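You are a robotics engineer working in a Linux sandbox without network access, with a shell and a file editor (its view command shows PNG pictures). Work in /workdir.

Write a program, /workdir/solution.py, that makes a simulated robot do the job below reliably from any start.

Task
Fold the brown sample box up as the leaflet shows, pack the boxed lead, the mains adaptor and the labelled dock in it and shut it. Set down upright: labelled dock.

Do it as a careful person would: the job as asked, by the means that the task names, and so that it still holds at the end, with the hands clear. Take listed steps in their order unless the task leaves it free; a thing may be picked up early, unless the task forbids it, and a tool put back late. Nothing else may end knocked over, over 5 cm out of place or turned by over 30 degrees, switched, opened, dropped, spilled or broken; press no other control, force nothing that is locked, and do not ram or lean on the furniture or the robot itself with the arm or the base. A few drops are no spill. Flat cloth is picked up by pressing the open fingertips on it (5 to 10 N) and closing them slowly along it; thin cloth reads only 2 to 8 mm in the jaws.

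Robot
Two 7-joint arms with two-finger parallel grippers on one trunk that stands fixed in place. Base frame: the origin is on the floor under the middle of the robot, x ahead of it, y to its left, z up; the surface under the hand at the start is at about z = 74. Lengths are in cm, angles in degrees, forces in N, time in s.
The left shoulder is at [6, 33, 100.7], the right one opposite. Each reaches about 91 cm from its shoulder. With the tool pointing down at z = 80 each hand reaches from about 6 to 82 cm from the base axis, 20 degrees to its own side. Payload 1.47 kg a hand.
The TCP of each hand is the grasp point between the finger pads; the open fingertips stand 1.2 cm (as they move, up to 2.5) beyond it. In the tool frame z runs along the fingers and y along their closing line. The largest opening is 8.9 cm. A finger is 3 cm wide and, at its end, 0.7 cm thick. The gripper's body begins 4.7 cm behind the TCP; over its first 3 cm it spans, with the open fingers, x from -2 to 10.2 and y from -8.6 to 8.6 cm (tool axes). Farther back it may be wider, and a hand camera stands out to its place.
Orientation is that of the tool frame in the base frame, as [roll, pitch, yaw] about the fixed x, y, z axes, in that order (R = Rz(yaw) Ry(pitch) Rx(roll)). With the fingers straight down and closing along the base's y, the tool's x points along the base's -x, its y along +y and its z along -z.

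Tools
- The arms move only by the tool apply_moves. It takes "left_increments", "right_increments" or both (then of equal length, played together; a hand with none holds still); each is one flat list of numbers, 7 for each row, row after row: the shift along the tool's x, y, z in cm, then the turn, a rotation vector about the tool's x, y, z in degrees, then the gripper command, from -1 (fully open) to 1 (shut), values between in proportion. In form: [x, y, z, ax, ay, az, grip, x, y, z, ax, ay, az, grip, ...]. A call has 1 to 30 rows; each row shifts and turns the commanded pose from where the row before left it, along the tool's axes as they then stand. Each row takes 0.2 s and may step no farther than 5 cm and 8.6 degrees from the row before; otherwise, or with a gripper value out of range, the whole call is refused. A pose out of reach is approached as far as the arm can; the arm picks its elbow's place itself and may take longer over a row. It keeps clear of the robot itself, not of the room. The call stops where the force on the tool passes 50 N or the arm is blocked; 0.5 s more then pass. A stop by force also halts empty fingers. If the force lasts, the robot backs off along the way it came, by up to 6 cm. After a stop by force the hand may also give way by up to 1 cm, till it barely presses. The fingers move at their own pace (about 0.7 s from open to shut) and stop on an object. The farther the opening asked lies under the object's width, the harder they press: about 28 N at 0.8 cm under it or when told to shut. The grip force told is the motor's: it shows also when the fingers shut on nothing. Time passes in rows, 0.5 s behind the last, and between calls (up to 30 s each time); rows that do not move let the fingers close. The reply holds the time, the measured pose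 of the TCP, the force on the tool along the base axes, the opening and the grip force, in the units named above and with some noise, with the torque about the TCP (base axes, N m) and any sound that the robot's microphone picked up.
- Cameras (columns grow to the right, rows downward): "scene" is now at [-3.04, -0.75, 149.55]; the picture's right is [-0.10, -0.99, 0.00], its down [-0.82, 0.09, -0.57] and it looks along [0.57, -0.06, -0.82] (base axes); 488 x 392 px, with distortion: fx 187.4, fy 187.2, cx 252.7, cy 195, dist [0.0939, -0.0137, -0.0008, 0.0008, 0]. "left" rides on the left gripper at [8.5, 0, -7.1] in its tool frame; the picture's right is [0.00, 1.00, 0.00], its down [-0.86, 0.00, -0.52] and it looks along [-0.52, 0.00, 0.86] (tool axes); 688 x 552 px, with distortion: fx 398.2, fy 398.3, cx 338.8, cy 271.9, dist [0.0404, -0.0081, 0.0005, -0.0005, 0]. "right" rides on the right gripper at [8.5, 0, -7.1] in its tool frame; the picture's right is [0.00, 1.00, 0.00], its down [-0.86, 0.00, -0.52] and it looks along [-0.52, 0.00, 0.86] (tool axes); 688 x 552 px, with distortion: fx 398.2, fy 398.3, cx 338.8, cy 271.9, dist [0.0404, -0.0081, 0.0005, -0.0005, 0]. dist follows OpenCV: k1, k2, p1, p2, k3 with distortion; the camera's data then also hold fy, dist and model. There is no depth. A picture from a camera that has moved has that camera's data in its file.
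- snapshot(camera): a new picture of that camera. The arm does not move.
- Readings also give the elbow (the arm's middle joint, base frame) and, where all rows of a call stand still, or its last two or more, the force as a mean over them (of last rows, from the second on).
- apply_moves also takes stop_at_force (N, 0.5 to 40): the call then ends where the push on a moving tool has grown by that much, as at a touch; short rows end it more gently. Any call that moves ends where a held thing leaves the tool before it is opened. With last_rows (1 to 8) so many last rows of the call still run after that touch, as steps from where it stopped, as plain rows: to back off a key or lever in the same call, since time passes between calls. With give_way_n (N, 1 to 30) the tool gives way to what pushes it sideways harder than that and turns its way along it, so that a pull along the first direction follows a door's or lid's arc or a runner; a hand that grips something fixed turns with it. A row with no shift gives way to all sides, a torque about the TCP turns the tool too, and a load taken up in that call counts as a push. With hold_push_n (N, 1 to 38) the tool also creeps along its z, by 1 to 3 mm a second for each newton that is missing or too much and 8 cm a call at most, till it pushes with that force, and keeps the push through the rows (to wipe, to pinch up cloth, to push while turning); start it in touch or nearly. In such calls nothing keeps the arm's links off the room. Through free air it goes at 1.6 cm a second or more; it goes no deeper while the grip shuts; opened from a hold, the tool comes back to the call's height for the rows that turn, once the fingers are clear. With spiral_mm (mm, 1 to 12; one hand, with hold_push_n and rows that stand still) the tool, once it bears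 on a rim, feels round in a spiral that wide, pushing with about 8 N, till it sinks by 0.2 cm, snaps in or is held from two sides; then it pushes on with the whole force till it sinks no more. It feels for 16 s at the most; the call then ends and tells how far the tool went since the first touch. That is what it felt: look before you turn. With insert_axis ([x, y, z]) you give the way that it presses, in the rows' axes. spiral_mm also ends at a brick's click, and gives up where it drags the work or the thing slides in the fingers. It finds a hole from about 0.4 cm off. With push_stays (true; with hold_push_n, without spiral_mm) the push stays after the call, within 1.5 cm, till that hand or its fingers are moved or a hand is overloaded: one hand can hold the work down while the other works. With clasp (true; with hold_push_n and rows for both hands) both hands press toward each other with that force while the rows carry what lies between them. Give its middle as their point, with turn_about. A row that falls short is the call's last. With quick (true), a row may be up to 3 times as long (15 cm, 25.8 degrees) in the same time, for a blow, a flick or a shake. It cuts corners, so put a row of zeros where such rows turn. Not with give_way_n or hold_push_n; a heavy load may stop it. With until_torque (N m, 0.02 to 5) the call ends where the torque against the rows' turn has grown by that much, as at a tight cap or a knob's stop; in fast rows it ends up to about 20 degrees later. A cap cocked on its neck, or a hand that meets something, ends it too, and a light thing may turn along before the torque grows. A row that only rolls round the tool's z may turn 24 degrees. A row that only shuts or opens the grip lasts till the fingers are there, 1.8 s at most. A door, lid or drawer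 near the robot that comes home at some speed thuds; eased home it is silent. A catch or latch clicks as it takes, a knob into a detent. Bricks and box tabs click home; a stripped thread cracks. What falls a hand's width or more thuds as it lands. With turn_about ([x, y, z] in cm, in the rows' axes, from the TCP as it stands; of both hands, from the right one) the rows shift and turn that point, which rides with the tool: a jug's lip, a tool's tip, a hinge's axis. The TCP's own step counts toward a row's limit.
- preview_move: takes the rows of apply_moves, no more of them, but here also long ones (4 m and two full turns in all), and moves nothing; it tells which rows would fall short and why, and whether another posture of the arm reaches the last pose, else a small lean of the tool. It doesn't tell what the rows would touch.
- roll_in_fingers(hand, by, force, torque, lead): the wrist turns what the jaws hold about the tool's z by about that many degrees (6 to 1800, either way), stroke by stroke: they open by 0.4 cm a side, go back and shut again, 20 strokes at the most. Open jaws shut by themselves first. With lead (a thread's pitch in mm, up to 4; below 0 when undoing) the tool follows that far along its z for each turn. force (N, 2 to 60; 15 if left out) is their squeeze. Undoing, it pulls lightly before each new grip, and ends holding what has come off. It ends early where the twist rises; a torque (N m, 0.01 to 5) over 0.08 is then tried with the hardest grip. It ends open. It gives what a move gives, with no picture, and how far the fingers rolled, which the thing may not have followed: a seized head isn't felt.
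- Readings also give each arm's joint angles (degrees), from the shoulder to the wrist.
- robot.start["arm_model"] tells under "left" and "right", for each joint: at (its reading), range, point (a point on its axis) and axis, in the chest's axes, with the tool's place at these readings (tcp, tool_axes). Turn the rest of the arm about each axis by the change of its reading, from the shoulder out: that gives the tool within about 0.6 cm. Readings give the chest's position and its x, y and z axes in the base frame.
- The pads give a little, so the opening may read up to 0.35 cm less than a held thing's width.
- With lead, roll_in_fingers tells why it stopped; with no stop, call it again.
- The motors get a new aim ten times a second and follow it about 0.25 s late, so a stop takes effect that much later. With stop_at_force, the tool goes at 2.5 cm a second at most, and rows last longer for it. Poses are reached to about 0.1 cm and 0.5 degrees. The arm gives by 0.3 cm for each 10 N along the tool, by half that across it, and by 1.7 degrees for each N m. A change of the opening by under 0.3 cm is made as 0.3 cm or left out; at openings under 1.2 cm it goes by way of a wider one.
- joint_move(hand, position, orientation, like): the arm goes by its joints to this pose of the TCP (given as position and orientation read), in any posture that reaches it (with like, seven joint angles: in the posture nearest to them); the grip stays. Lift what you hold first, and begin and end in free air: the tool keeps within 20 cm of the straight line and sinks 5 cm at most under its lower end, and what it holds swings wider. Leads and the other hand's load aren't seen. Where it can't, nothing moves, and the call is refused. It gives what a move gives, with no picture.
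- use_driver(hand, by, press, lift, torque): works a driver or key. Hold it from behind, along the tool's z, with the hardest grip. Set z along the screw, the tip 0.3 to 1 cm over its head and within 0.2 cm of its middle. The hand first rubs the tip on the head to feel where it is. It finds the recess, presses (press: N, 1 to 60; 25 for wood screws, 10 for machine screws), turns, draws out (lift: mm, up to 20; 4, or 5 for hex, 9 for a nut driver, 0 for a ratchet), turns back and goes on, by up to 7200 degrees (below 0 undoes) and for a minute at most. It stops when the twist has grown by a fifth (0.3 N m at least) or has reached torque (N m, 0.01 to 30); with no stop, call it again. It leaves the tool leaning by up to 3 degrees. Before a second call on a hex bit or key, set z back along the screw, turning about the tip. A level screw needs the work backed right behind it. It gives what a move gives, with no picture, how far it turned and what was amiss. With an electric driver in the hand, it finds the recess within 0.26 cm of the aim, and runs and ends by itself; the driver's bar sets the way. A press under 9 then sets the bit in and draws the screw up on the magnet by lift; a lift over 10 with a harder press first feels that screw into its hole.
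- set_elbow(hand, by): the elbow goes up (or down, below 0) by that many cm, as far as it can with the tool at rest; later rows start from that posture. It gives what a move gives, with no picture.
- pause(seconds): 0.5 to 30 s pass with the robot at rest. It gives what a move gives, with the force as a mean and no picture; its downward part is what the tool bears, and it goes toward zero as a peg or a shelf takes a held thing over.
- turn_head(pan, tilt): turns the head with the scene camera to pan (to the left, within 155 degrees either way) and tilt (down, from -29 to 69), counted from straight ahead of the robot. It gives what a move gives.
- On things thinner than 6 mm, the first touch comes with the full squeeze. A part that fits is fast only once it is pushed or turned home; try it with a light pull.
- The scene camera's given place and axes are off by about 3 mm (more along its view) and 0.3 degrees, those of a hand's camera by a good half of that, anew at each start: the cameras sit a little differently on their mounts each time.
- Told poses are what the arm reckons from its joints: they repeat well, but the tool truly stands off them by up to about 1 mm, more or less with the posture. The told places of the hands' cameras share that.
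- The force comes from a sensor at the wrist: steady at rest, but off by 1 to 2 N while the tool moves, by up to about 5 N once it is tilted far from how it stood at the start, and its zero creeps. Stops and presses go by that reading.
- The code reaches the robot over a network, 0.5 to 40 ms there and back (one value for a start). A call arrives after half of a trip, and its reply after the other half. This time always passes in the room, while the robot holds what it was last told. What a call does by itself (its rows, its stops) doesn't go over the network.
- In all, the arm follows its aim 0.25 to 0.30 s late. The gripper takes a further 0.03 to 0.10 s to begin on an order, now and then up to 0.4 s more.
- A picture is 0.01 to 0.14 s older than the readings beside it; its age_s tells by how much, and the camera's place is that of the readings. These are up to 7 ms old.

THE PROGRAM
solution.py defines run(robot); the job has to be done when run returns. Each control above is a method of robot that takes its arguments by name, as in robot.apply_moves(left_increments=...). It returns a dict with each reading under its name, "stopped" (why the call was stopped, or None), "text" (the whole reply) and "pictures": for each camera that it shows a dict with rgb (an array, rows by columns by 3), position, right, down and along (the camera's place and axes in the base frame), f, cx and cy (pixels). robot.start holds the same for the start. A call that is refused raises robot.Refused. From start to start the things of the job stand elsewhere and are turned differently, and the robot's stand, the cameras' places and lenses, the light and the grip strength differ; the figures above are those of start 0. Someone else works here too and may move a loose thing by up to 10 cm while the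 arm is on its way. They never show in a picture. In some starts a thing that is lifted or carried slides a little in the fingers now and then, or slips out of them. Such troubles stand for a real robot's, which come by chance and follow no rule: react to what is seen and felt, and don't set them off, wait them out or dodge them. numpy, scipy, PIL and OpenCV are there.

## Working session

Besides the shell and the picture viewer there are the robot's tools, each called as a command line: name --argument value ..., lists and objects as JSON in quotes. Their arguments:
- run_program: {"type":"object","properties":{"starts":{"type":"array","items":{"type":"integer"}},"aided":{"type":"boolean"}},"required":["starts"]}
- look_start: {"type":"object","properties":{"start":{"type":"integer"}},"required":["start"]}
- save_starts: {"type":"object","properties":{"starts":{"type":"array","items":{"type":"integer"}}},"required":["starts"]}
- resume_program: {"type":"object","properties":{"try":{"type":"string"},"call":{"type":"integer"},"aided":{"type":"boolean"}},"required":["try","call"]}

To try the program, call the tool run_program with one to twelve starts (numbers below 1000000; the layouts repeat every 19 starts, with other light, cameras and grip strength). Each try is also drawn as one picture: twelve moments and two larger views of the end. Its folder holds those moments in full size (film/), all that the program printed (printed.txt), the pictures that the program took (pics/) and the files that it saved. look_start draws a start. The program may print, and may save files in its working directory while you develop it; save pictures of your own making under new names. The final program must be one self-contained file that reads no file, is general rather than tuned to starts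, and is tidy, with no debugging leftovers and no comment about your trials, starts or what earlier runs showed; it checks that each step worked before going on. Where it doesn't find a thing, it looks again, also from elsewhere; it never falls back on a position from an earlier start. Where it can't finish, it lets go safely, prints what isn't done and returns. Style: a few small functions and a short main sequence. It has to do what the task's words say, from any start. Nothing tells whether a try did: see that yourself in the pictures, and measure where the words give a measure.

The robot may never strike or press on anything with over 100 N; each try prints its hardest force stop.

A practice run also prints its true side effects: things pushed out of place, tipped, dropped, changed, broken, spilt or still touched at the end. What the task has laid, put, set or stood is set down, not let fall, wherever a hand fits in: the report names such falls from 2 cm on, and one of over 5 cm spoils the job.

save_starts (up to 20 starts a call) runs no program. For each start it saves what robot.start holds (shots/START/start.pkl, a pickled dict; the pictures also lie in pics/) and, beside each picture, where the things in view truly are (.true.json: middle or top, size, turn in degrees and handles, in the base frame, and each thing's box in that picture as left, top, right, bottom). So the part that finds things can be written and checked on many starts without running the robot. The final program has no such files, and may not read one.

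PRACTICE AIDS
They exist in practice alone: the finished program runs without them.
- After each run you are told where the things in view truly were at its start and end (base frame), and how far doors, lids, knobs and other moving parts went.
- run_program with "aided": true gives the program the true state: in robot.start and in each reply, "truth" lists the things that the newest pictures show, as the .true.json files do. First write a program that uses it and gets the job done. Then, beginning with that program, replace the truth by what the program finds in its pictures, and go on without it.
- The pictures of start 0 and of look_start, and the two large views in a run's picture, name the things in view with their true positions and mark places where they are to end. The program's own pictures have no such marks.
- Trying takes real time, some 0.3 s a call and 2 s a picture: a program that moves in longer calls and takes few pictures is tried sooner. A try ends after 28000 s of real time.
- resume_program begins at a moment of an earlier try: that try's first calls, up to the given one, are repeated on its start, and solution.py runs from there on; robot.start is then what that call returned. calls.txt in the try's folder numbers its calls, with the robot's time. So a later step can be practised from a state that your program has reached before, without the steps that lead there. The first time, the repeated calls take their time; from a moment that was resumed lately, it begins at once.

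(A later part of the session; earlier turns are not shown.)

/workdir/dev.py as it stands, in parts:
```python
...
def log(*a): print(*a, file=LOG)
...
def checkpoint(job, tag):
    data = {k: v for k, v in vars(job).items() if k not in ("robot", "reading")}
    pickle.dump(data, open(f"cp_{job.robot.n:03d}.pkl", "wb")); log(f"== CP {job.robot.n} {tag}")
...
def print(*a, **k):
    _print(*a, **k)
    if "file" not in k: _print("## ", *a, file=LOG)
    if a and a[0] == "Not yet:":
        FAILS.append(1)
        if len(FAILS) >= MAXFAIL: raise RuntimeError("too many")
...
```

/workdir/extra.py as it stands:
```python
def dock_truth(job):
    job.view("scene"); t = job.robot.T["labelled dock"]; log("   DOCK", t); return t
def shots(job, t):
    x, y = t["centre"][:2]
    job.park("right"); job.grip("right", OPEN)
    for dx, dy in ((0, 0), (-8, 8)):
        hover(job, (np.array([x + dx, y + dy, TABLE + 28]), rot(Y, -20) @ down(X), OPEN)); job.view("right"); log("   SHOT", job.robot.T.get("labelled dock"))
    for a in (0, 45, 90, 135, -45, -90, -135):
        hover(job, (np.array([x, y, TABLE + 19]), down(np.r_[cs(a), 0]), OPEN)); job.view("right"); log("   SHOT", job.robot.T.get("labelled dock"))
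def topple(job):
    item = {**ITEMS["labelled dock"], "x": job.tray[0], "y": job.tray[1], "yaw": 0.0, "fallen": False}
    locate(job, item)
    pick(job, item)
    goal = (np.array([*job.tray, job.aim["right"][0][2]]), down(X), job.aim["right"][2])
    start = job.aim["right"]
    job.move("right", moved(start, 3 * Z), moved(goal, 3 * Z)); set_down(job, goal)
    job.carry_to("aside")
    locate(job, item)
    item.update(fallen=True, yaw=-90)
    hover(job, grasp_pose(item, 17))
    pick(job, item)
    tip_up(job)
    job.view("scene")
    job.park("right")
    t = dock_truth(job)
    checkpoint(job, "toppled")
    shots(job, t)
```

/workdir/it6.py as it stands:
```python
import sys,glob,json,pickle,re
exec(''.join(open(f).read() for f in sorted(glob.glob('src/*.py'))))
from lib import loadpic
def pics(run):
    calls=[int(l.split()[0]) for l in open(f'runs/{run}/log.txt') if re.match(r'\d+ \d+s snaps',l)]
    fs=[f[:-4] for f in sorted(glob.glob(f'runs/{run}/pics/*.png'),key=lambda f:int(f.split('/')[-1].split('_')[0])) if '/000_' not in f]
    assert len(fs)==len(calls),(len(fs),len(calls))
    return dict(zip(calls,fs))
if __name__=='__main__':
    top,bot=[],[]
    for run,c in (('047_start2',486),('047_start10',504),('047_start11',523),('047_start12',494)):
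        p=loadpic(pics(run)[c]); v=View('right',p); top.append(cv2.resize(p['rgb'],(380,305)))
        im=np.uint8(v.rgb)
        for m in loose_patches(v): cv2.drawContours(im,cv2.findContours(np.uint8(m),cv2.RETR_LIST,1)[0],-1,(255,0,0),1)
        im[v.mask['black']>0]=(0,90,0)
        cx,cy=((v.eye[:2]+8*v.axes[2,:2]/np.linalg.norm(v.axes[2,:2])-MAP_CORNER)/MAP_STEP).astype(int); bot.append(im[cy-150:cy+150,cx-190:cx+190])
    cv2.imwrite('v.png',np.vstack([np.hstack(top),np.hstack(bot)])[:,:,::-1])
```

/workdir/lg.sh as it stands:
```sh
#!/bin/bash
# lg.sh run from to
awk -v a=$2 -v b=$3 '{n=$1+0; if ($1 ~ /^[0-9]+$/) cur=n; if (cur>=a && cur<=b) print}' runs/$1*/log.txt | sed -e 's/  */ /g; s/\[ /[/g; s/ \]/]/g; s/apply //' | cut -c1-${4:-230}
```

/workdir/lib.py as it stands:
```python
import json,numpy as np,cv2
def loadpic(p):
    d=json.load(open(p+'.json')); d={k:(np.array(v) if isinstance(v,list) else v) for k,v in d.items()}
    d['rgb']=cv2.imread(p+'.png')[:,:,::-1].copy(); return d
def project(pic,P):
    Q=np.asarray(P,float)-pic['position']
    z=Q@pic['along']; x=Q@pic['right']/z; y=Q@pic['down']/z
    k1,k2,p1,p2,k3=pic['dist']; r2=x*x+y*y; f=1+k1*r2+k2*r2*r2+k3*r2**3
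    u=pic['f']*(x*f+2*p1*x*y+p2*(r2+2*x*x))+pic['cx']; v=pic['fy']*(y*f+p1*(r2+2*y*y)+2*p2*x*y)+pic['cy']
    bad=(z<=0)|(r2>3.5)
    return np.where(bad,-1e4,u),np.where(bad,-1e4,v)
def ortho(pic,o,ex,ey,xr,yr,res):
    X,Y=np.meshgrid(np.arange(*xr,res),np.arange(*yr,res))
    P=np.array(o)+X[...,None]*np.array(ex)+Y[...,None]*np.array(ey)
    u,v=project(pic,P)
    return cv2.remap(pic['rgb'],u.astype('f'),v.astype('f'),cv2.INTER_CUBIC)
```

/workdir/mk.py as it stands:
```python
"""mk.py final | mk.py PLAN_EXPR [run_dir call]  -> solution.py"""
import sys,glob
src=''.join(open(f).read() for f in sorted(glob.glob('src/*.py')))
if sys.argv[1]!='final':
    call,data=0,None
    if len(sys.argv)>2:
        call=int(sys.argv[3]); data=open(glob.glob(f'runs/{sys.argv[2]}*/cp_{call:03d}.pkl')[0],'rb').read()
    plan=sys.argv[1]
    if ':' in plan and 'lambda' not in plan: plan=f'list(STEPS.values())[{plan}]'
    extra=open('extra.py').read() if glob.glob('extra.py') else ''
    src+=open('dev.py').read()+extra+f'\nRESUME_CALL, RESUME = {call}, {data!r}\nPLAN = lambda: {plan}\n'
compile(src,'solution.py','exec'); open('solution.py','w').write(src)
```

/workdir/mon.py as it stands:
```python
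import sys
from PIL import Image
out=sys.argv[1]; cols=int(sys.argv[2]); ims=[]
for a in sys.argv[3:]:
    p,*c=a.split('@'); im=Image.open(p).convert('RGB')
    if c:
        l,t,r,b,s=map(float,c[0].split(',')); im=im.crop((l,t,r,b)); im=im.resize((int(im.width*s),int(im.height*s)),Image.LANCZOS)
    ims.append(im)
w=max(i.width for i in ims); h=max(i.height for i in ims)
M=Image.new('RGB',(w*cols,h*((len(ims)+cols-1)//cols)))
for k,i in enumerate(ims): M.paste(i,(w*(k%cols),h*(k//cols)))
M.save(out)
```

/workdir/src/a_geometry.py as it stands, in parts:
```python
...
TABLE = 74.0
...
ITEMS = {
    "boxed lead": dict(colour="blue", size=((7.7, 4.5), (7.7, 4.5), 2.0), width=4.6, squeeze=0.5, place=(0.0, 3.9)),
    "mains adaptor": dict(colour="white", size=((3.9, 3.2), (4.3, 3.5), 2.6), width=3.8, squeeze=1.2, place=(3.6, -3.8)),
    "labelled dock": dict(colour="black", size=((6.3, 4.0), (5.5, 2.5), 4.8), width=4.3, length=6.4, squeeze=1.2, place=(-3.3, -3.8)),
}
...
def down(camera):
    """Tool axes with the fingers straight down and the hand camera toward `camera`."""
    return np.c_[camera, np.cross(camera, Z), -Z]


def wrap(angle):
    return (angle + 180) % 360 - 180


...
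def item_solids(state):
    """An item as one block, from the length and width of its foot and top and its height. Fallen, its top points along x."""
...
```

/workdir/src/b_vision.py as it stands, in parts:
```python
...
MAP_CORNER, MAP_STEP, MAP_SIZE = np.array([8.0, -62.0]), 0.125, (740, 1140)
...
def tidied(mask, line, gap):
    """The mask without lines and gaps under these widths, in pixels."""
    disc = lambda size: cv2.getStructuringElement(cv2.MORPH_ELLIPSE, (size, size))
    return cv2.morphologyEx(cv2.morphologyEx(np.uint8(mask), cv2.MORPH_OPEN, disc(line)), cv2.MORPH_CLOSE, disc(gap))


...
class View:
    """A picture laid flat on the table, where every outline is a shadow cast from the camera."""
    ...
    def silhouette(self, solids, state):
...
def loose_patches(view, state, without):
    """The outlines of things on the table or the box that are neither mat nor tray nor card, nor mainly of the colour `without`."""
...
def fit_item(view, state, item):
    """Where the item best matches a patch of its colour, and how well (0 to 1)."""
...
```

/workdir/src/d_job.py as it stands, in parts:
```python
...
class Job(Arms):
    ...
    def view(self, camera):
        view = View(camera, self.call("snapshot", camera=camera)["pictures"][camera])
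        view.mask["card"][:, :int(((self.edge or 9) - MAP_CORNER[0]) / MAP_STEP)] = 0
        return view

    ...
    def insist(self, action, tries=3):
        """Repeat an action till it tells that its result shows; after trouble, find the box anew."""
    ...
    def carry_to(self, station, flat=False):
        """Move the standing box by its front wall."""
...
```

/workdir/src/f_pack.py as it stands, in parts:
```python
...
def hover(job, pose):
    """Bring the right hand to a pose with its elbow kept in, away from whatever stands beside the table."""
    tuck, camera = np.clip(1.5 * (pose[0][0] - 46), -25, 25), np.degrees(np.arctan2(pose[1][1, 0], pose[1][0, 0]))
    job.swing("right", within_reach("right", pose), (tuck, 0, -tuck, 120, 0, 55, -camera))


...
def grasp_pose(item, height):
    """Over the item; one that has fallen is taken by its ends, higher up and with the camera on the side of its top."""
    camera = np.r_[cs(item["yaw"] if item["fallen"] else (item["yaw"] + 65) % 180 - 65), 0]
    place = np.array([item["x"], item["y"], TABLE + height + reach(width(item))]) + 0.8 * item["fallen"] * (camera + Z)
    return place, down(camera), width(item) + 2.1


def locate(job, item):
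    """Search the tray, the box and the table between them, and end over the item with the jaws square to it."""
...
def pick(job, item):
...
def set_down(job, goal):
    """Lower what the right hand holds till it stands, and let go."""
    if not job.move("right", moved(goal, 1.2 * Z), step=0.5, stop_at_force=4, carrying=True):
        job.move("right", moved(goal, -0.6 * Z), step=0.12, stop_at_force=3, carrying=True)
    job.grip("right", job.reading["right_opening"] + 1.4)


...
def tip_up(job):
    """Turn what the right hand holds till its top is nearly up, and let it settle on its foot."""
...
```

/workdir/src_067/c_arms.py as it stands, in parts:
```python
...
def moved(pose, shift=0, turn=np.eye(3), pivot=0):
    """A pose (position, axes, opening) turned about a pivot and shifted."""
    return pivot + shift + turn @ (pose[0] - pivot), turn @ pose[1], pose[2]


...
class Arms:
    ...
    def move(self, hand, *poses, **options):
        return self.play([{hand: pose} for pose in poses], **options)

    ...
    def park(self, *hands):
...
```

```bash
cd /workdir; ./lg.sh 069 427 470 210 | tail -42
```

```text
446 1000s snaps left view<dev_view<above 
447 1000s snaps scene view<dev_view<look 
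 FIT 194cm 0.2s (43.1,21.1,89.5) err(-0.1,0.1,-0.5) tilt 0/0 fr=89/90 to=90/90 in=90/90 ba=25/27 fl=55/56 s+=90/90 w+=90/90 e++=85/90 e-+=85/84 s-=90/90 w-=91/92 e+-=86 e--=86/84
448 1005s travel<straddle<take_front_wall l[43.1 29.4 85.4] F[0. 0.5 1.9] w3.5/0 q[-17 -9 23 146 5 42 1] e[7. 31.2 130.4] 
449 1008s straddle<take_front_wall<carry_to l[43.1 29.3 78.9] F[-0.1 0.6 1.7] w3.5/0 
450 1010s grip<take_front_wall<carry_to l[43.1 29.3 78.9] F[-0.1 0.8 1.8] w0.9/19 
451 1011s take_front_wall<carry_to<topple l[43.1 29.3 78.9] F[-0.1 0.9 1.8] w0.9/19 
452 1014s drag<carry_to<topple l[43. 34.8 78.9] F[0.2 1.4 1.6] w0.9/19 {box[43. 26.4 74.2 180. 0.] lead[46.9 26.7 75.3 -90. 0.] adaptor[39. 29.9 75.6 -90. 0.]} 
453 1016s grip<carry_to<topple l[43. 34.8 78.9] F[-0. 0.8 1.5] w3.0/0 
454 1018s rise<park<survey l[42.9 34.8 92.] F[0. 0.7 1.2] w3.0/0 
455 1019s rise<park<survey l[43. 34.8 97.9] F[-0.2 0.7 1.6] w3.0/0 
456 1021s joint swing<park<survey l[40.1 57.9 102.] F[0. 0.8 1.5] w3.0/0 q[-34 -11 -2 120 0 71 -36] e[5.7 33. 130.5] 
457 1022s turn_ survey<carry_to<topple 
458 1022s snaps scene view<dev_view<survey 
 FIT 134cm 0.1s (43.0,26.4,89.9) err(-0.0,0.0,-0.1) tilt 0/0 fr=89/90 to=90/89 in=90/90 ba=25/26 fl=55/56 s+=90/90 w+=90/90 e++=85/90 e-+=85/84 s-=90/90 w-=91/92 e+-=86 e--=86/84
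459 1026s grip<locate<topple r[54. -31. 102.] F[-0.1 -0.4 0.1] w8.9/0 
460 1028s joint swing<hover<locate r[49.8 -39.3 102.] F[-0.3 0.4 0.9] w8.9/0 q[-10 -21 0 136 5 46 -12] e[0.4 -32.1 129.9] 
461 1028s snaps right view<dev_view<sight 
 ITEM labelled dock score 0.92 (48.4,-39.6,178) ([48.8, -39.5, 76.8], 90.0, 0)
462 1029s joint swing<hover<locate r[48.3 -39.5 93.3] F[-0.2 -0.5 0.2] w8.9/0 q[-3 -6 -6 129 -1 56 -6] e[8.3 -33.6 130.4] 
463 1029s snaps right view<dev_view<sight 
 ITEM labelled dock score 0.94 (48.6,-39.6,178) ([48.8, -39.5, 76.8], 90.0, 0)
464 1032s joint swing<hover<topple r[48.6 -40.4 93.8] F[-0.3 -0.6 0.1] w8.9/0 q[2 -5 -11 128 -2 58 82] e[8.5 -33.9 130.3] 
465 1034s pick<topple r[48.6 -40.4 84.8] F[-0.1 -0.4 0.2] w8.5/0 {dock[54.3 -35.8 76.8 90. 0.]} 
466 1037s pick<topple r[48.6 -40.4 77.4] F[-0.2 -0.7 -0.2] w8.5/0 
467 1039s grip<pick<topple r[48.6 -40.4 77.4] F[-0.3 -0.5 0.1] w5.2/0 
468 1041s grip<pick<topple r[48.6 -40.4 77.4] F[-0.3 -0.6 0.1] w1.5/0 
## TROUBLE the fingers missed it
Traceback (most recent call last):
 File "solution.py", line 1287, in run
 checkpoint(job, "STEP " + step.__name__); step(job)
 ~~~~^^^^^
 File "solution.py", line 1317, in topple
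 pick(job, item)
 ~~~~^^^^^^^^^^^
 File "solution.py", line 1019, in pick
 raise Trouble("the fingers missed it")
<run_path>.Trouble: the fingers missed it

== CP 468 END
469 1041s snaps scene view<dev_view 
## t=1041 calls=469 (43.0,26.4,89.9) err(-0.0,0.0,-0.1) tilt 0/0 fr=89/90 to=90/89 in=90/90 ba=25/26 fl=55/56 s+=90/90 w+=90/90 e++=85/90 e-+=85/84 s-=90/90 w-=91/92 e+-=86 e--=86/84
```

```bash
cd /workdir; python3 - <<'E'
s=open('extra.py').read()
i=s.index('def topple')
s=s[:i]+'''def topple(job):
    item = {**ITEMS["labelled dock"], "x": job.tray[0], "y": job.tray[1], "yaw": 0.0, "fallen": False}
    def action(_):
        item["fallen"] = False
        job.carry_to("aside")
        locate(job, item)
        if np.linalg.norm(job.tray - (item["x"], item["y"])) > 3 or abs(wrap(2 * item["yaw"])) > 20:
            pick(job, item)
            start = job.aim["right"]
            goal = (np.array([*job.tray, start[0][2]]), down(X), start[2])
            job.move("right", moved(start, 3 * Z), moved(goal, 3 * Z)); set_down(job, goal)
            locate(job, item)
        item.update(fallen=True, yaw=-90)
        hover(job, grasp_pose(item, 17))
        pick(job, item)
        tip_up(job)
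        return True
    job.insist(action)
    job.view("scene")
    job.park("right")
    t = dock_truth(job)
    checkpoint(job, "toppled")
    shots(job, t)
'''
open('extra.py','w').write(s)
E
python3 mk.py '[topple]' 064_start98 427
```

```text
(no output)
```

resume_program --try "runs/064_start98" --call 427 --aided true

```text
start 98: the program ran to its end; ended at 1129 s after 101 calls; force stops 0; side effects: none; picture: runs/070_start98/film.png
truly, at the start (base frame, cm): brown sample box middle [47.6, 16.8, 74.1], turned -151.0 degrees; boxed lead middle [41.6, -42.3, 75.4], turned 121.0 degrees; brown sample box inside top [47.7, 16.6, 74.3], turned -151.0 degrees; mains adaptor middle [48.8, -38.3, 75.7], turned 116.0 degrees; labelled dock middle [56.3, -34.3, 76.8], turned 123.0 degrees; brown sample box back wall middle [53.3, 6.4, 74.1], turned to -0.0 degrees (shut 90.0, open 0.0); brown sample box right back ear middle [40.5, 0.0, 74.1], turned to 0.0 degrees (shut 90.0, open 0.0); brown sample box right side middle [35.0, 9.9, 74.1], turned to 0.0 degrees (shut 90.0, open 0.0); brown sample box lid middle [58.8, -3.4, 74.1], turned to 0.0 degrees (shut 90.0, open 0.0); brown sample box right lid wing middle [47.5, -10.1, 74.1], turned to 0.0 degrees (shut 90.0, open 0.0); brown sample box front wall middle [41.8, 27.1, 74.1], turned to -0.0 degrees (shut 90.0, open 0.0); brown sample box right front ear middle [29.6, 19.7, 74.1], turned to -0.0 degrees (shut 90.0, open 0.0); brown sample box left back ear middle [65.5, 13.9, 74.1], turned to 0.0 degrees (shut 90.0, open 0.0); brown sample box left side middle [60.1, 23.7, 74.1], turned to 0.0 degrees (shut 90.0, open 0.0); brown sample box wall top middle [40.2, 30.2, 74.1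], turned to -0.0 degrees (shut 90.0, open 0.0); brown sample box left lid wing middle [70.5, 2.6, 74.1], turned to 0.0 degrees (shut 90.0, open 0.0)
truly, at the end (base frame, cm): brown sample box middle [43.1, 26.3, 74.1], turned -180.0 degrees; boxed lead middle [47.0, 26.5, 75.3], turned -90.0 degrees; brown sample box inside top [43.1, 26.1, 74.3], turned -180.0 degrees; mains adaptor middle [39.1, 29.7, 75.6], turned -90.0 degrees; labelled dock middle [49.7, -39.5, 76.3], turned -85.0 degrees; yellow tray middle [48.9, -38.6, 74.6], turned 118.0 degrees; brown sample box wall top middle [43.1, 34.6, 80.5], turned to 88.8 degrees (shut 90.0, open 0.0); brown sample box front wall middle [43.1, 35.0, 77.3], turned to 89.6 degrees (shut 90.0, open 0.0); brown sample box inner wall middle [43.1, 34.2, 77.4], turned to 90.5 degrees (shut 90.0, open 0.0); brown sample box lid flap middle [43.1, -3.2, 86.6], turned to 56.3 degrees (shut 90.0, open 0.0); polishing cloth middle [84.4, -47.8, 76.2], its own corners [[84.2, -45.5, 74.3], [74.8, -48.6, 74.1], [86.6, -44.5, 79.1], [95.9, -49.1, 74.1]], 19% lying open; brown sample box right side middle [32.0, 26.3, 77.3], turned to 89.7 degrees (shut 90.0, open 0.0); brown sample box left side middle [54.3, 26.3, 77.3], turned to 89.6 degrees (shut 90.0, open 0.0)
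truly, parts that move: brown sample box back wall turns from 90 (shut) to 0 (open) degrees: -0 at the start, -0 to 26.6 on the way, 26.4 at the end; brown sample box right back ear turns from 90 (shut) to 0 (open) degrees: 0 at the start, 0 to 84 on the way, 83.9 at the end; brown sample box right side turns from 90 (shut) to 0 (open) degrees: 0 at the start, 0 to 89.7 on the way, 89.7 at the end; brown sample box lid turns from 90 (shut) to 0 (open) degrees: 0 at the start, -1.2 to 0 on the way, -1.2 at the end; brown sample box right lid wing turns from 90 (shut) to 0 (open) degrees: 0 at the start, 0 to 89.5 on the way, 89.5 at the end; brown sample box front wall turns from 90 (shut) to 0 (open) degrees: -0 at the start, -0 to 89.6 on the way, 89.6 at the end; brown sample box right front ear turns from 90 (shut) to 0 (open) degrees: -0 at the start, -0 to 89.6 on the way, 89.6 at the end; brown sample box left back ear turns from 90 (shut) to 0 (open) degrees: 0 at the start, 0 to 83.8 on the way, 83.8 at the end
Not yet: the fingers missed it
DONE
t=1129 calls=528 (43.0,26.3,89.9) err(-0.1,-0.0,-0.1) tilt 0/0 fr=88/90 to=89/89 in=90/90 ba=26/26 fl=55/56 s+=90/90 w+=90/90 e++=86/90 e-+=85/84 s-=90/90 w-=91/92 e+-=86 e--=86/84
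```

```bash
cd /workdir; ./lg.sh 070 492 530 250 | sed -e "s/'name': 'labelled dock', //" | tail -52; ls runs/070_start98/pics/*.png | tail -14 | tr '\n' ' '; python3 mon.py v.png 3 $(ls runs/070_start98/pics/*right.png | tail -9 | sed 's/$/@170,60,520,380,1.1/')
```

```text
 ITEM labelled dock score 0.88 (49.5,-39.8,0) ([49.8, -39.5, 76.8], 90.0, 0)
493 1081s joint swing<hover<locate r[49.5 -39.8 93.4] F[0.1 -0.2 0.1] w8.9/0 q[1 -3 -10 126 -1 57 -8] e[9.5 -33.8 130.3] 
494 1081s snaps right view<dev_view<sight 
 ITEM labelled dock score 0.95 (49.6,-39.6,-2) ([49.8, -39.5, 76.8], 90.0, 0)
495 1084s joint swing<hover<topple r[49.6 -40.3 93.8] F[-0.3 -0.3 0.3] w8.9/0 q[-2 -3 -7 126 0 58 81] e[9.5 -33.8 130.3] 
496 1085s pick<topple r[49.6 -40.3 84.8] F[-0.4 -0.4 0.1] w8.5/0 
497 1088s pick<topple r[49.6 -40.3 77.5] F[-0.1 -0.4 0.4] w8.5/0 
498 1090s grip<pick<topple r[49.6 -40.3 77.5] F[0. -0.5 0.8] w6.5/27 
499 1094s tip_up<topple r[49.6 -40.4 81.4] F[0.5 -2.9 -2.7] w6.5/27 {dock[49.6 -40.8 80.4 90. 70.]} 
500 1096s set_down<tip_up<topple r[49.6 -40.3 79.6] F[0.8 -3.1 -2.7] w6.5/26 {dock[49.6 -40.6 78.6 90. 70.]} 
501 1099s set_down<tip_up<topple r[49.6 -40.4 78.2] F[0.8 -3. -1.9] w6.5/27 {dock[49.6 -40.7 77.2 90. 70.]} STOP stopped in row 15 (right hand): the force on the tool changed by as much as was asked; the commanded pose now lies on the row's line, as 
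502 1101s grip<set_down<tip_up r[49.6 -40.4 78.2] F[0.7 -2.9 -2.3] w7.9/0 {dock[49.7 -39.5 76.3 -85. 99.]} 
503 1102s tip_up<topple r[49.6 -32.9 81.] F[0.5 -3.4 -2.2] w7.9/0 
504 1102s snaps scene view<dev_view<topple 
505 1104s rise<park<topple r[49.6 -32.9 92.] F[1. -3.2 -2.3] w7.9/0 
506 1105s rise<park<topple r[49.6 -32.8 98.] F[0.8 -3.1 -2.2] w7.9/0 
507 1109s joint swing<park<topple r[54. -31. 102.] F[-0.3 -0.7 0.1] w7.9/0 q[13 0 -11 108 0 72 2] e[11.5 -32.7 130.] 
508 1109s snaps scene view<dev_view<dock_truth 
 DOCK {'centre': [49.7, -39.5, 76.3], 'size': [4.4, 6.6, 4.8], 'yaw': -85.0, 'tilt': 99, 'foot_top_z': [73.8, 78.9]}
== CP 508 toppled
509 1110s grip<shots<topple r[54. -31. 102.] F[-0.2 -0.6 0.1] w8.9/0 
510 1112s joint swing<hover<shots r[49.6 -39.5 101.9] F[-0.1 0. 0.7] w8.9/0 q[-10 -21 0 136 5 46 -12] e[0.4 -32. 129.9] 
511 1112s snaps right view<dev_view<shots 
 SHOT {'centre': [49.7, -39.5, 76.3], 'size': [4.4, 6.6, 4.8], 'yaw': -85.0, 'tilt': 99, 'foot_top_z': [73.8, 78.9]}
512 1113s joint swing<hover<shots r[41.7 -31.5 102.] F[-0.4 -0.1 0.9] w8.9/0 q[2 -40 1 149 0 50 3] e[-8.8 -33.4 126.5] 
513 1113s snaps right view<dev_view<shots 
 SHOT {'centre': [49.7, -39.5, 76.3], 'size': [4.4, 6.6, 4.8], 'yaw': -85.0, 'tilt': 99, 'foot_top_z': [73.8, 78.9]}
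514 1115s joint swing<hover<shots r[49.8 -39.5 93.] F[0. -0.5 0.2] w8.9/0 q[-1 -3 -8 127 0 56 -8] e[9.7 -33.7 130.2] 
515 1115s snaps right view<dev_view<shots 
 SHOT {'centre': [49.7, -39.5, 76.3], 'size': [4.4, 6.6, 4.8], 'yaw': -85.0, 'tilt': 99, 'foot_top_z': [73.8, 78.9]}
516 1117s joint swing<hover<shots r[49.7 -39.5 93.] F[0. -0.7 0.3] w8.9/0 q[0 -3 -8 127 0 56 -53] e[9.7 -33.8 130.2] 
517 1117s snaps right view<dev_view<shots 
 SHOT {'centre': [49.7, -39.5, 76.3], 'size': [4.4, 6.6, 4.8], 'yaw': -85.0, 'tilt': 99, 'foot_top_z': [73.8, 78.9]}
518 1119s joint swing<hover<shots r[49.7 -39.5 93.] F[0. -0.7 0.1] w8.9/0 q[1 -3 -10 127 0 56 -98] e[9.7 -33.8 130.2] 
519 1119s snaps right view<dev_view<shots 
 SHOT {'centre': [49.7, -39.5, 76.3], 'size': [4.4, 6.6, 4.8], 'yaw': -85.0, 'tilt': 99, 'foot_top_z': [73.8, 78.9]}
520 1120s joint swing<hover<shots r[49.7 -39.5 93.] F[-0.2 -0.6 0.4] w8.9/0 q[2 -3 -10 127 0 56 -143] e[9.7 -33.8 130.2] 
521 1120s snaps right view<dev_view<shots 
 SHOT {'centre': [49.7, -39.5, 76.3], 'size': [4.4, 6.6, 4.8], 'yaw': -85.0, 'tilt': 99, 'foot_top_z': [73.8, 78.9]}
522 1125s joint swing<hover<shots r[49.7 -39.5 93.] F[-0.2 -0.6 0.1] w8.9/0 q[-3 -3 -6 126 0 56 37] e[9.8 -33.7 130.2] 
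523 1125s snaps right view<dev_view<shots 
 SHOT {'centre': [49.7, -39.5, 76.3], 'size': [4.4, 6.6, 4.8], 'yaw': -85.0, 'tilt': 99, 'foot_top_z': [73.8, 78.9]}
524 1127s joint swing<hover<shots r[49.7 -39.5 93.] F[-0.2 -0.5 0.3] w8.9/0 q[-4 -3 -5 126 0 56 82] e[9.8 -33.7 130.2] 
525 1127s snaps right view<dev_view<shots 
 SHOT {'centre': [49.7, -39.5, 76.3], 'size': [4.4, 6.6, 4.8], 'yaw': -85.0, 'tilt': 99, 'foot_top_z': [73.8, 78.9]}
526 1129s joint swing<hover<shots r[49.7 -39.5 93.] F[-0.1 -0.5 0.2] w8.9/0 q[-5 -3 -4 126 0 56 127] e[9.7 -33.6 130.2] 
527 1129s snaps right view<dev_view<shots 
 SHOT {'centre': [49.7, -39.5, 76.3], 'size': [4.4, 6.6, 4.8], 'yaw': -85.0, 'tilt': 99, 'foot_top_z': [73.8, 78.9]}
## DONE
== CP 527 END
528 1129s snaps scene view<dev_view 
## t=1129 calls=528 (43.0,26.3,89.9) err(-0.1,-0.0,-0.1) tilt 0/0 fr=88/90 to=89/89 in=90/90 ba=26/26 fl=55/56 s+=90/90 w+=90/90 e++=86/90 e-+=85/84 s-=90/90 w-=91/92 e+-=86 e--=86/84
runs/070_start98/pics/548_right.png runs/070_start98/pics/550_right.png runs/070_start98/pics/561_scene.png runs/070_start98/pics/565_scene.png runs/070_start98/pics/568_right.png runs/070_start98/pics/570_right.png runs/070_start98/pics/572_right.png runs/070_start98/pics/574_right.png runs/070_start98/pics/576_right.png runs/070_start98/pics/578_right.png runs/070_start98/pics/580_right.png runs/070_start98/pics/582_right.png runs/070_start98/pics/584_right.png runs/070_start98/pics/585_scene.png 
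```

View /workdir/v.png

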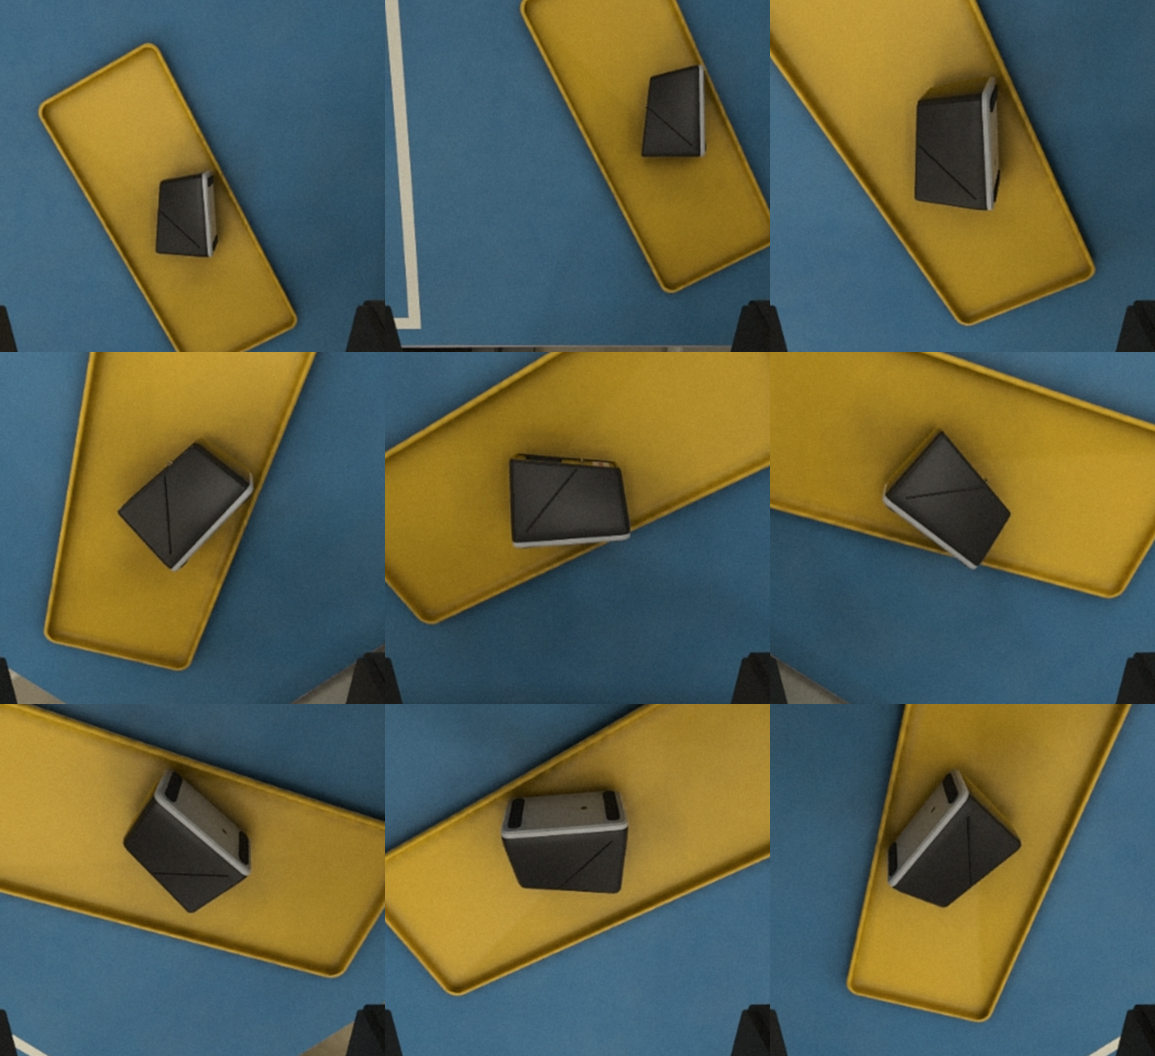

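```bash
cd /workdir; cat > lb.py <<'E'
# label statistics on past dock sightings
exec(open('it6.py').read().split("if __name__")[0])
from multiprocessing import Pool
def cases(run):
    try: P=pics(run)
    except Exception as e: print(run,e); return []
    out=[]; L=open(f'runs/{run}/log.txt').read().split('\n'); n=0
    fits=sorted(glob.glob(f'runs/{run}/fit_*.pkl'))
    for l in L:
        if re.match(r'\d+ \d+s',l): n=int(l.split()[0])
        m=re.match(r'\s+ITEM labelled dock score \S+ \(.*?\) \((\[.*?\]), (.*?), (.*?)\)',l) or re.match(r"\s+SHOT .*'centre': (\[.*?\]),.*'yaw': (.*?), 'tilt': (.*?),",l)
        fs=[f for f in fits if int(f[-7:-4])<=n]
        if m and fs: out.append((run,n,P[n],fs[-1],eval(m[1]),float(m[2]),float(m[3])))
    return out
def load(c):
    run,n,p,f,t,yaw,tilt=c
    return View('right',loadpic(p)),pickle.load(open(f,'rb'))['after'],{**ITEMS['labelled dock'],'x':t[0]+2,'y':t[1]-2,'yaw':0.,'fallen':False}
def one(c):
    run,n,p,f,t,yaw,tilt=c
    v,st,it=load(c)
    s,sc=fit_item(v,st,it); s2,sc2=fit_item(v,st,{**it,'fallen':True})
    if max(sc,sc2)<0.55: return f"{run} {n} unseen {sc:.2f}"
    top=item_solids(s)[0][1]; face=v.silhouette([np.array([top,top])],s)>0
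    k=MAP_STEP**2*((v.eye[2]-top[0,2])/(v.eye[2]-TABLE))**2
    sil=v.silhouette(item_solids(s),s)
    g=v.rgb[...,1]; med=np.median(g[sil>0]); 
    dark=(g<1.6*med+5)&(cv2.dilate(sil,np.ones((9,9)))>0)
    hole=tidied(dark,1,21)&~dark&(g>2*med+5)
    r,gg,b=np.log(v.rgb+4).transpose(2,0,1); green=gg-(r+b)/2; g0=np.median(green[sil>0])
    red=(green-g0<-0.06)&(g>1.5*med)&(r-b<0.7)
    return f"{run[:3]}_{run[9:]} {n} tilt {tilt:.0f} up {sc:.2f} fallen {sc2:.2f} yaw {s2['yaw']:.0f} err {s2['x']-t[0]:.1f},{s2['y']-t[1]:.1f} hole {hole.sum()*k:.2f} holetop {hole[face].sum()*k:.2f} red {red[sil>0].sum()*k:.2f}"
if __name__=='__main__':
  C=[c for a in sys.argv[1:] for r in sorted(glob.glob(f'runs/{a}*')) for c in cases(r[5:])]
  with Pool(6) as p: print('\n'.join(p.map(one,C)))
E
python3 lb.py 055_start0 055_start11 059 064 070 | cut -c1-140
```

```text
070_start98 (25, 24)
055_0 431 tilt 0 up 0.86 fallen 0.75 yaw -27 err 0.5,0.1 hole 2.81 holetop 2.62 red 0.28
055_0 433 tilt 0 up 0.95 fallen 0.71 yaw -12 err 0.1,0.1 hole 2.02 holetop 2.02 red 0.33
055_0 445 tilt 0 up 0.83 fallen 0.67 yaw 5 err 0.2,-0.6 hole 2.05 holetop 0.34 red 0.33
055_11 520 tilt 0 up 0.89 fallen 0.73 yaw 7 err 0.4,-0.4 hole 2.08 holetop 1.95 red 0.24
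055_11 522 tilt 0 up 0.95 fallen 0.71 yaw 14 err 0.2,0.0 hole 1.90 holetop 1.90 red 0.34
055_11 534 tilt 0 up 0.80 fallen 0.65 yaw 168 err -0.2,-0.8 hole 1.93 holetop 0.29 red 0.28
055_start11 539 unseen 0.00
055_11 543 tilt 0 up 0.76 fallen 0.68 yaw 9 err -0.2,0.0 hole 2.02 holetop 1.78 red 0.29
055_11 545 tilt 0 up 0.81 fallen 0.67 yaw 174 err -0.4,-0.8 hole 1.95 holetop 0.30 red 0.32
055_start11 550 unseen 0.00
055_start11 554 unseen 0.00
055_start11 558 unseen 0.00
055_start11 565 unseen 0.00
055_11 569 tilt 0 up 0.74 fallen 0.66 yaw 9 err -0.2,0.0 hole 2.00 holetop 1.78 red 0.30
055_11 571 tilt 0 up 0.80 fallen 0.66 yaw 174 err -0.4,-0.8 hole 1.87 holetop 0.46 red 0.26
055_11 582 tilt 0 up 0.86 fallen 0.64 yaw 16 err -0.1,0.2 hole 1.99 holetop 1.96 red 0.27
055_start11 587 unseen 0.00
055_11 591 tilt 0 up 0.74 fallen 0.68 yaw 13 err -0.4,0.6 hole 2.02 holetop 1.26 red 0.27
055_11 593 tilt 0 up 0.85 fallen 0.64 yaw 21 err -0.2,0.0 hole 1.94 holetop 1.91 red 0.26
055_11 604 tilt 0 up 0.80 fallen 0.65 yaw 165 err -0.1,-0.8 hole 1.93 holetop 0.01 red 0.30
055_start11 609 unseen 0.00
055_11 613 tilt 0 up 0.75 fallen 0.67 yaw 9 err -0.2,0.0 hole 2.01 holetop 1.34 red 0.24
055_11 615 tilt 0 up 0.80 fallen 0.66 yaw -180 err -0.5,-0.9 hole 1.92 holetop 0.16 red 0.32
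055_11 626 tilt 0 up 0.86 fallen 0.64 yaw 164 err 0.0,0.1 hole 2.01 holetop 1.98 red 0.33
059_22 433 tilt 0 up 0.89 fallen 0.73 yaw -58 err 0.2,-0.2 hole 2.44 holetop 2.06 red 0.27
059_22 435 tilt 0 up 0.96 fallen 0.72 yaw -47 err 0.0,0.0 hole 2.03 holetop 1.86 red 0.29
059_22 447 tilt 0 up 0.81 fallen 0.66 yaw 13 err 0.0,-0.6 hole 1.95 holetop 0.44 red 0.27
059_26 413 tilt 0 up 0.87 fallen 0.72 yaw -121 err -0.1,0.0 hole 2.17 holetop 2.03 red 0.21
059_26 415 tilt 0 up 0.92 fallen 0.69 yaw 28 err -0.1,0.0 hole 1.98 holetop 1.88 red 0.16
059_26 427 tilt 0 up 0.71 fallen 0.59 yaw 14 err 0.0,-0.6 hole 2.05 holetop 2.05 red 0.26
059_30 495 tilt 0 up 0.93 fallen 0.78 yaw 2 err 0.5,-0.2 hole 2.08 holetop 1.97 red 0.36
059_30 497 tilt 0 up 0.94 fallen 0.70 yaw 176 err -0.1,0.0 hole 1.97 holetop 1.97 red 0.33
059_30 509 tilt 0 up 0.79 fallen 0.65 yaw 5 err 0.4,-0.8 hole 1.98 holetop 0.35 red 0.31
059_33 431 tilt 0 up 0.88 fallen 0.74 yaw 15 err 0.2,-0.1 hole 2.26 holetop 2.08 red 0.29
059_33 433 tilt 0 up 0.90 fallen 0.69 yaw 12 err 0.1,-0.2 hole 2.03 holetop 1.91 red 0.27
059_33 445 tilt 0 up 0.72 fallen 0.58 yaw 170 err 0.5,-0.9 hole 1.96 holetop 1.96 red 0.27
064_105 508 tilt 0 up 0.82 fallen 0.70 yaw 11 err 0.5,-0.6 hole 2.12 holetop 2.06 red 0.29
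064_105 510 tilt 0 up 0.95 fallen 0.72 yaw -174 err 0.1,-0.1 hole 2.11 holetop 2.10 red 0.35
064_105 523 tilt 0 up 0.93 fallen 0.82 yaw -3 err 0.4,-0.4 hole 2.06 holetop 2.06 red 0.33
064_105 525 tilt 0 up 0.95 fallen 0.73 yaw 171 err -0.1,-0.1 hole 2.02 holetop 2.02 red 0.32
064_start105 538 unseen 0.00
064_105 542 tilt 0 up 0.81 fallen 0.68 yaw 145 err -0.4,-0.4 hole 2.19 holetop 0.74 red 0.26
064_105 544 tilt 0 up 0.81 fallen 0.69 yaw -35 err 0.1,-0.9 hole 1.99 holetop 0.69 red 0.33
064_105 554 tilt 0 up 0.90 fallen 0.67 yaw 16 err 0.1,-1.2 hole 2.12 holetop 0.00 red 0.32
064_106 502 tilt 0 up 0.91 fallen 0.75 yaw 5 err 0.5,-0.1 hole 2.06 holetop 1.96 red 0.09
064_106 504 tilt 0 up 0.94 fallen 0.71 yaw 18 err 0.0,0.0 hole 2.07 holetop 2.06 red 0.27
064_106 516 tilt 0 up 0.85 fallen 0.67 yaw 2 err 0.4,-0.8 hole 2.03 holetop 0.60 red 0.27
064_107 436 tilt 0 up 0.91 fallen 0.77 yaw -17 err 0.4,-0.2 hole 2.44 holetop 2.06 red 0.22
064_107 438 tilt 0 up 0.96 fallen 0.72 yaw -8 err 0.0,0.0 hole 1.94 holetop 1.94 red 0.27
064_107 450 tilt 0 up 0.80 fallen 0.66 yaw 167 err -0.2,-0.9 hole 1.88 holetop 0.15 red 0.23
064_108 478 tilt 0 up 0.85 fallen 0.80 yaw -49 err 0.0,-0.3 hole 2.01 holetop 1.92 red 0.35
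064_108 480 tilt 0 up 0.92 fallen 0.71 yaw 111 err -0.2,-0.0 hole 1.82 holetop 1.77 red 0.30
064_108 492 tilt 0 up 0.87 fallen 0.64 yaw 158 err 0.2,0.5 hole 1.89 holetop 1.85 red 0.24
064_109 431 tilt 0 up 0.91 fallen 0.74 yaw -132 err 0.0,0.0 hole 2.18 holetop 2.10 red 0.15
064_109 433 tilt 0 up 0.92 fallen 0.69 yaw -142 err 0.0,-0.1 hole 2.11 holetop 1.96 red 0.15
064_109 445 tilt 0 up 0.73 fallen 0.60 yaw 19 err 0.0,-0.4 hole 1.85 holetop 1.85 red 0.17
064_98 432 tilt 0 up 0.88 fallen 0.75 yaw -58 err 0.1,-0.2 hole 2.42 holetop 2.08 red 0.29
064_98 434 tilt 0 up 0.96 fallen 0.72 yaw -53 err 0.1,-0.2 hole 2.03 holetop 2.03 red 0.33
064_98 446 tilt 0 up 0.79 fallen 0.65 yaw 7 err 0.1,-0.9 hole 1.94 holetop 0.54 red 0.35
```

```bash
cd /workdir; sed -i 's/    assert len(fs)==len(calls),(len(fs),len(calls))/    fs=fs[len(fs)-len(calls):]/' it6.py; python3 lb.py 070 | cut -c1-140
```

```text
070_98 446 tilt 0 up 0.87 fallen 0.77 yaw -56 err 0.1,-0.1 hole 3.30 holetop 2.72 red 0.26
070_98 448 tilt 0 up 0.97 fallen 0.72 yaw -49 err -0.1,-0.1 hole 1.97 holetop 1.96 red 0.32
070_98 461 tilt 0 up 0.90 fallen 0.77 yaw -85 err -0.2,-0.6 hole 2.14 holetop 2.05 red 0.22
070_98 463 tilt 0 up 0.95 fallen 0.72 yaw -83 err 0.0,-0.2 hole 1.92 holetop 1.92 red 0.26
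070_98 477 tilt 0 up 0.93 fallen 0.78 yaw -84 err -0.1,-0.2 hole 2.07 holetop 2.07 red 0.19
070_98 479 tilt 0 up 0.96 fallen 0.71 yaw -79 err 0.0,-0.1 hole 1.92 holetop 1.92 red 0.31
070_98 492 tilt 0 up 0.88 fallen 0.78 yaw -81 err -0.2,-0.5 hole 2.00 holetop 1.76 red 0.31
070_98 494 tilt 0 up 0.93 fallen 0.71 yaw -81 err -0.1,-0.2 hole 1.99 holetop 1.99 red 0.30
070_98 511 tilt 99 up 0.79 fallen 0.86 yaw 90 err -0.1,-0.2 hole 2.16 holetop 0.57 red 0.00
070_98 513 tilt 99 up 0.90 fallen 0.85 yaw 94 err -0.1,-0.1 hole 1.16 holetop 0.98 red 0.00
070_98 515 tilt 99 up 0.75 fallen 0.86 yaw 92 err -0.4,-0.2 hole 2.01 holetop 0.00 red 0.00
070_98 517 tilt 99 up 0.87 fallen 0.88 yaw 96 err -0.4,-0.2 hole 1.42 holetop 1.17 red 0.00
070_start98 519 unseen 0.00
070_98 521 tilt 99 up 0.89 fallen 0.87 yaw 94 err 0.1,-0.2 hole 1.65 holetop 1.48 red 0.00
070_98 523 tilt 99 up 0.80 fallen 0.93 yaw 92 err -0.1,-0.1 hole 2.08 holetop 0.13 red 0.00
070_98 525 tilt 99 up 0.82 fallen 0.92 yaw 88 err 0.0,-0.2 hole 2.20 holetop 0.30 red 0.00
070_98 527 tilt 99 up 0.82 fallen 0.90 yaw 96 err 0.1,-0.1 hole 2.47 holetop 0.62 red 0.00
```

```bash
cd /workdir; cat > lb2.py <<'E'
exec(open('lb.py').read().split("if __name__=='__main__':\n  C=")[0])
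C=[c for c in cases('070_start98') if c[-1]>50]
ims=[]
for c in C:
    v,st,it=load(c); t=c[4]
    P=loose_patches(v,st,'white'); P2=loose_patches(v,st,'black')
    im=np.uint8(v.rgb); im2=im.copy(); im2[v.mask['black']>0]=(0,120,0); im2[v.mask['white']>0]=(255,0,255)
    for m in P: cv2.drawContours(im,cv2.findContours(np.uint8(m),cv2.RETR_LIST,1)[0],-1,(255,0,0),1)
    cx,cy=((np.array(t[:2])-MAP_CORNER)/MAP_STEP).astype(int)
    ims.append(np.vstack([a[cy-60:cy+60,cx-60:cx+60] for a in (im,im2)]))
    p=v.rgb[cy-5:cy+5,cx-5:cx+5].mean((0,1))
    print(c[1],[(round(m.sum()*MAP_STEP**2),round(v.mask['black'][m].mean(),2),round(v.mask['dim'][m].mean(),2),round(v.mask['blue'][m].mean(),2)) for m in P],len(P2),p.round(),np.median(v.rgb[v.mask['mat']>0],axis=0).round())
cv2.imwrite('v.png',cv2.resize(np.hstack(ims),None,fx=1.3,fy=1.3)[:,:,::-1])
E
python3 lb2.py
```

```text
511 [(34, np.float32(0.76), np.float32(0.84), np.float32(0.49))] 1 [50. 48. 43.] [ 62.  99. 123.]
513 [(34, np.float32(0.76), np.float32(0.88), np.float32(0.58))] 1 [45. 44. 39.] [ 55.  90. 111.]
515 [(37, np.float32(0.8), np.float32(0.86), np.float32(0.55)), (92, np.float32(0.0), np.float32(0.01), np.float32(0.95))] 1 [46. 44. 40.] [ 60.  97. 121.]
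517 [(37, np.float32(0.66), np.float32(0.86), np.float32(0.27))] 2 [54. 53. 47.] [ 55.  91. 113.]
519 [(39, np.float32(0.45), np.float32(0.83), np.float32(0.31))] 1 [51. 50. 45.] [ 48.  81. 100.]
521 [(38, np.float32(0.64), np.float32(0.82), np.float32(0.3))] 1 [54. 53. 48.] [ 55.  91. 113.]
523 [(43, np.float32(0.68), np.float32(0.75), np.float32(0.37))] 3 [66. 64. 59.] [ 63. 100. 124.]
525 [(44, np.float32(0.67), np.float32(0.74), np.float32(0.19))] 2 [86. 83. 77.] [ 63. 102. 127.]
527 [(42, np.float32(0.71), np.float32(0.77), np.float32(0.11)), (54, np.float32(0.06), np.float32(0.15), np.float32(0.13))] 1 [44. 42. 37.] [ 60.  99. 124.]
```

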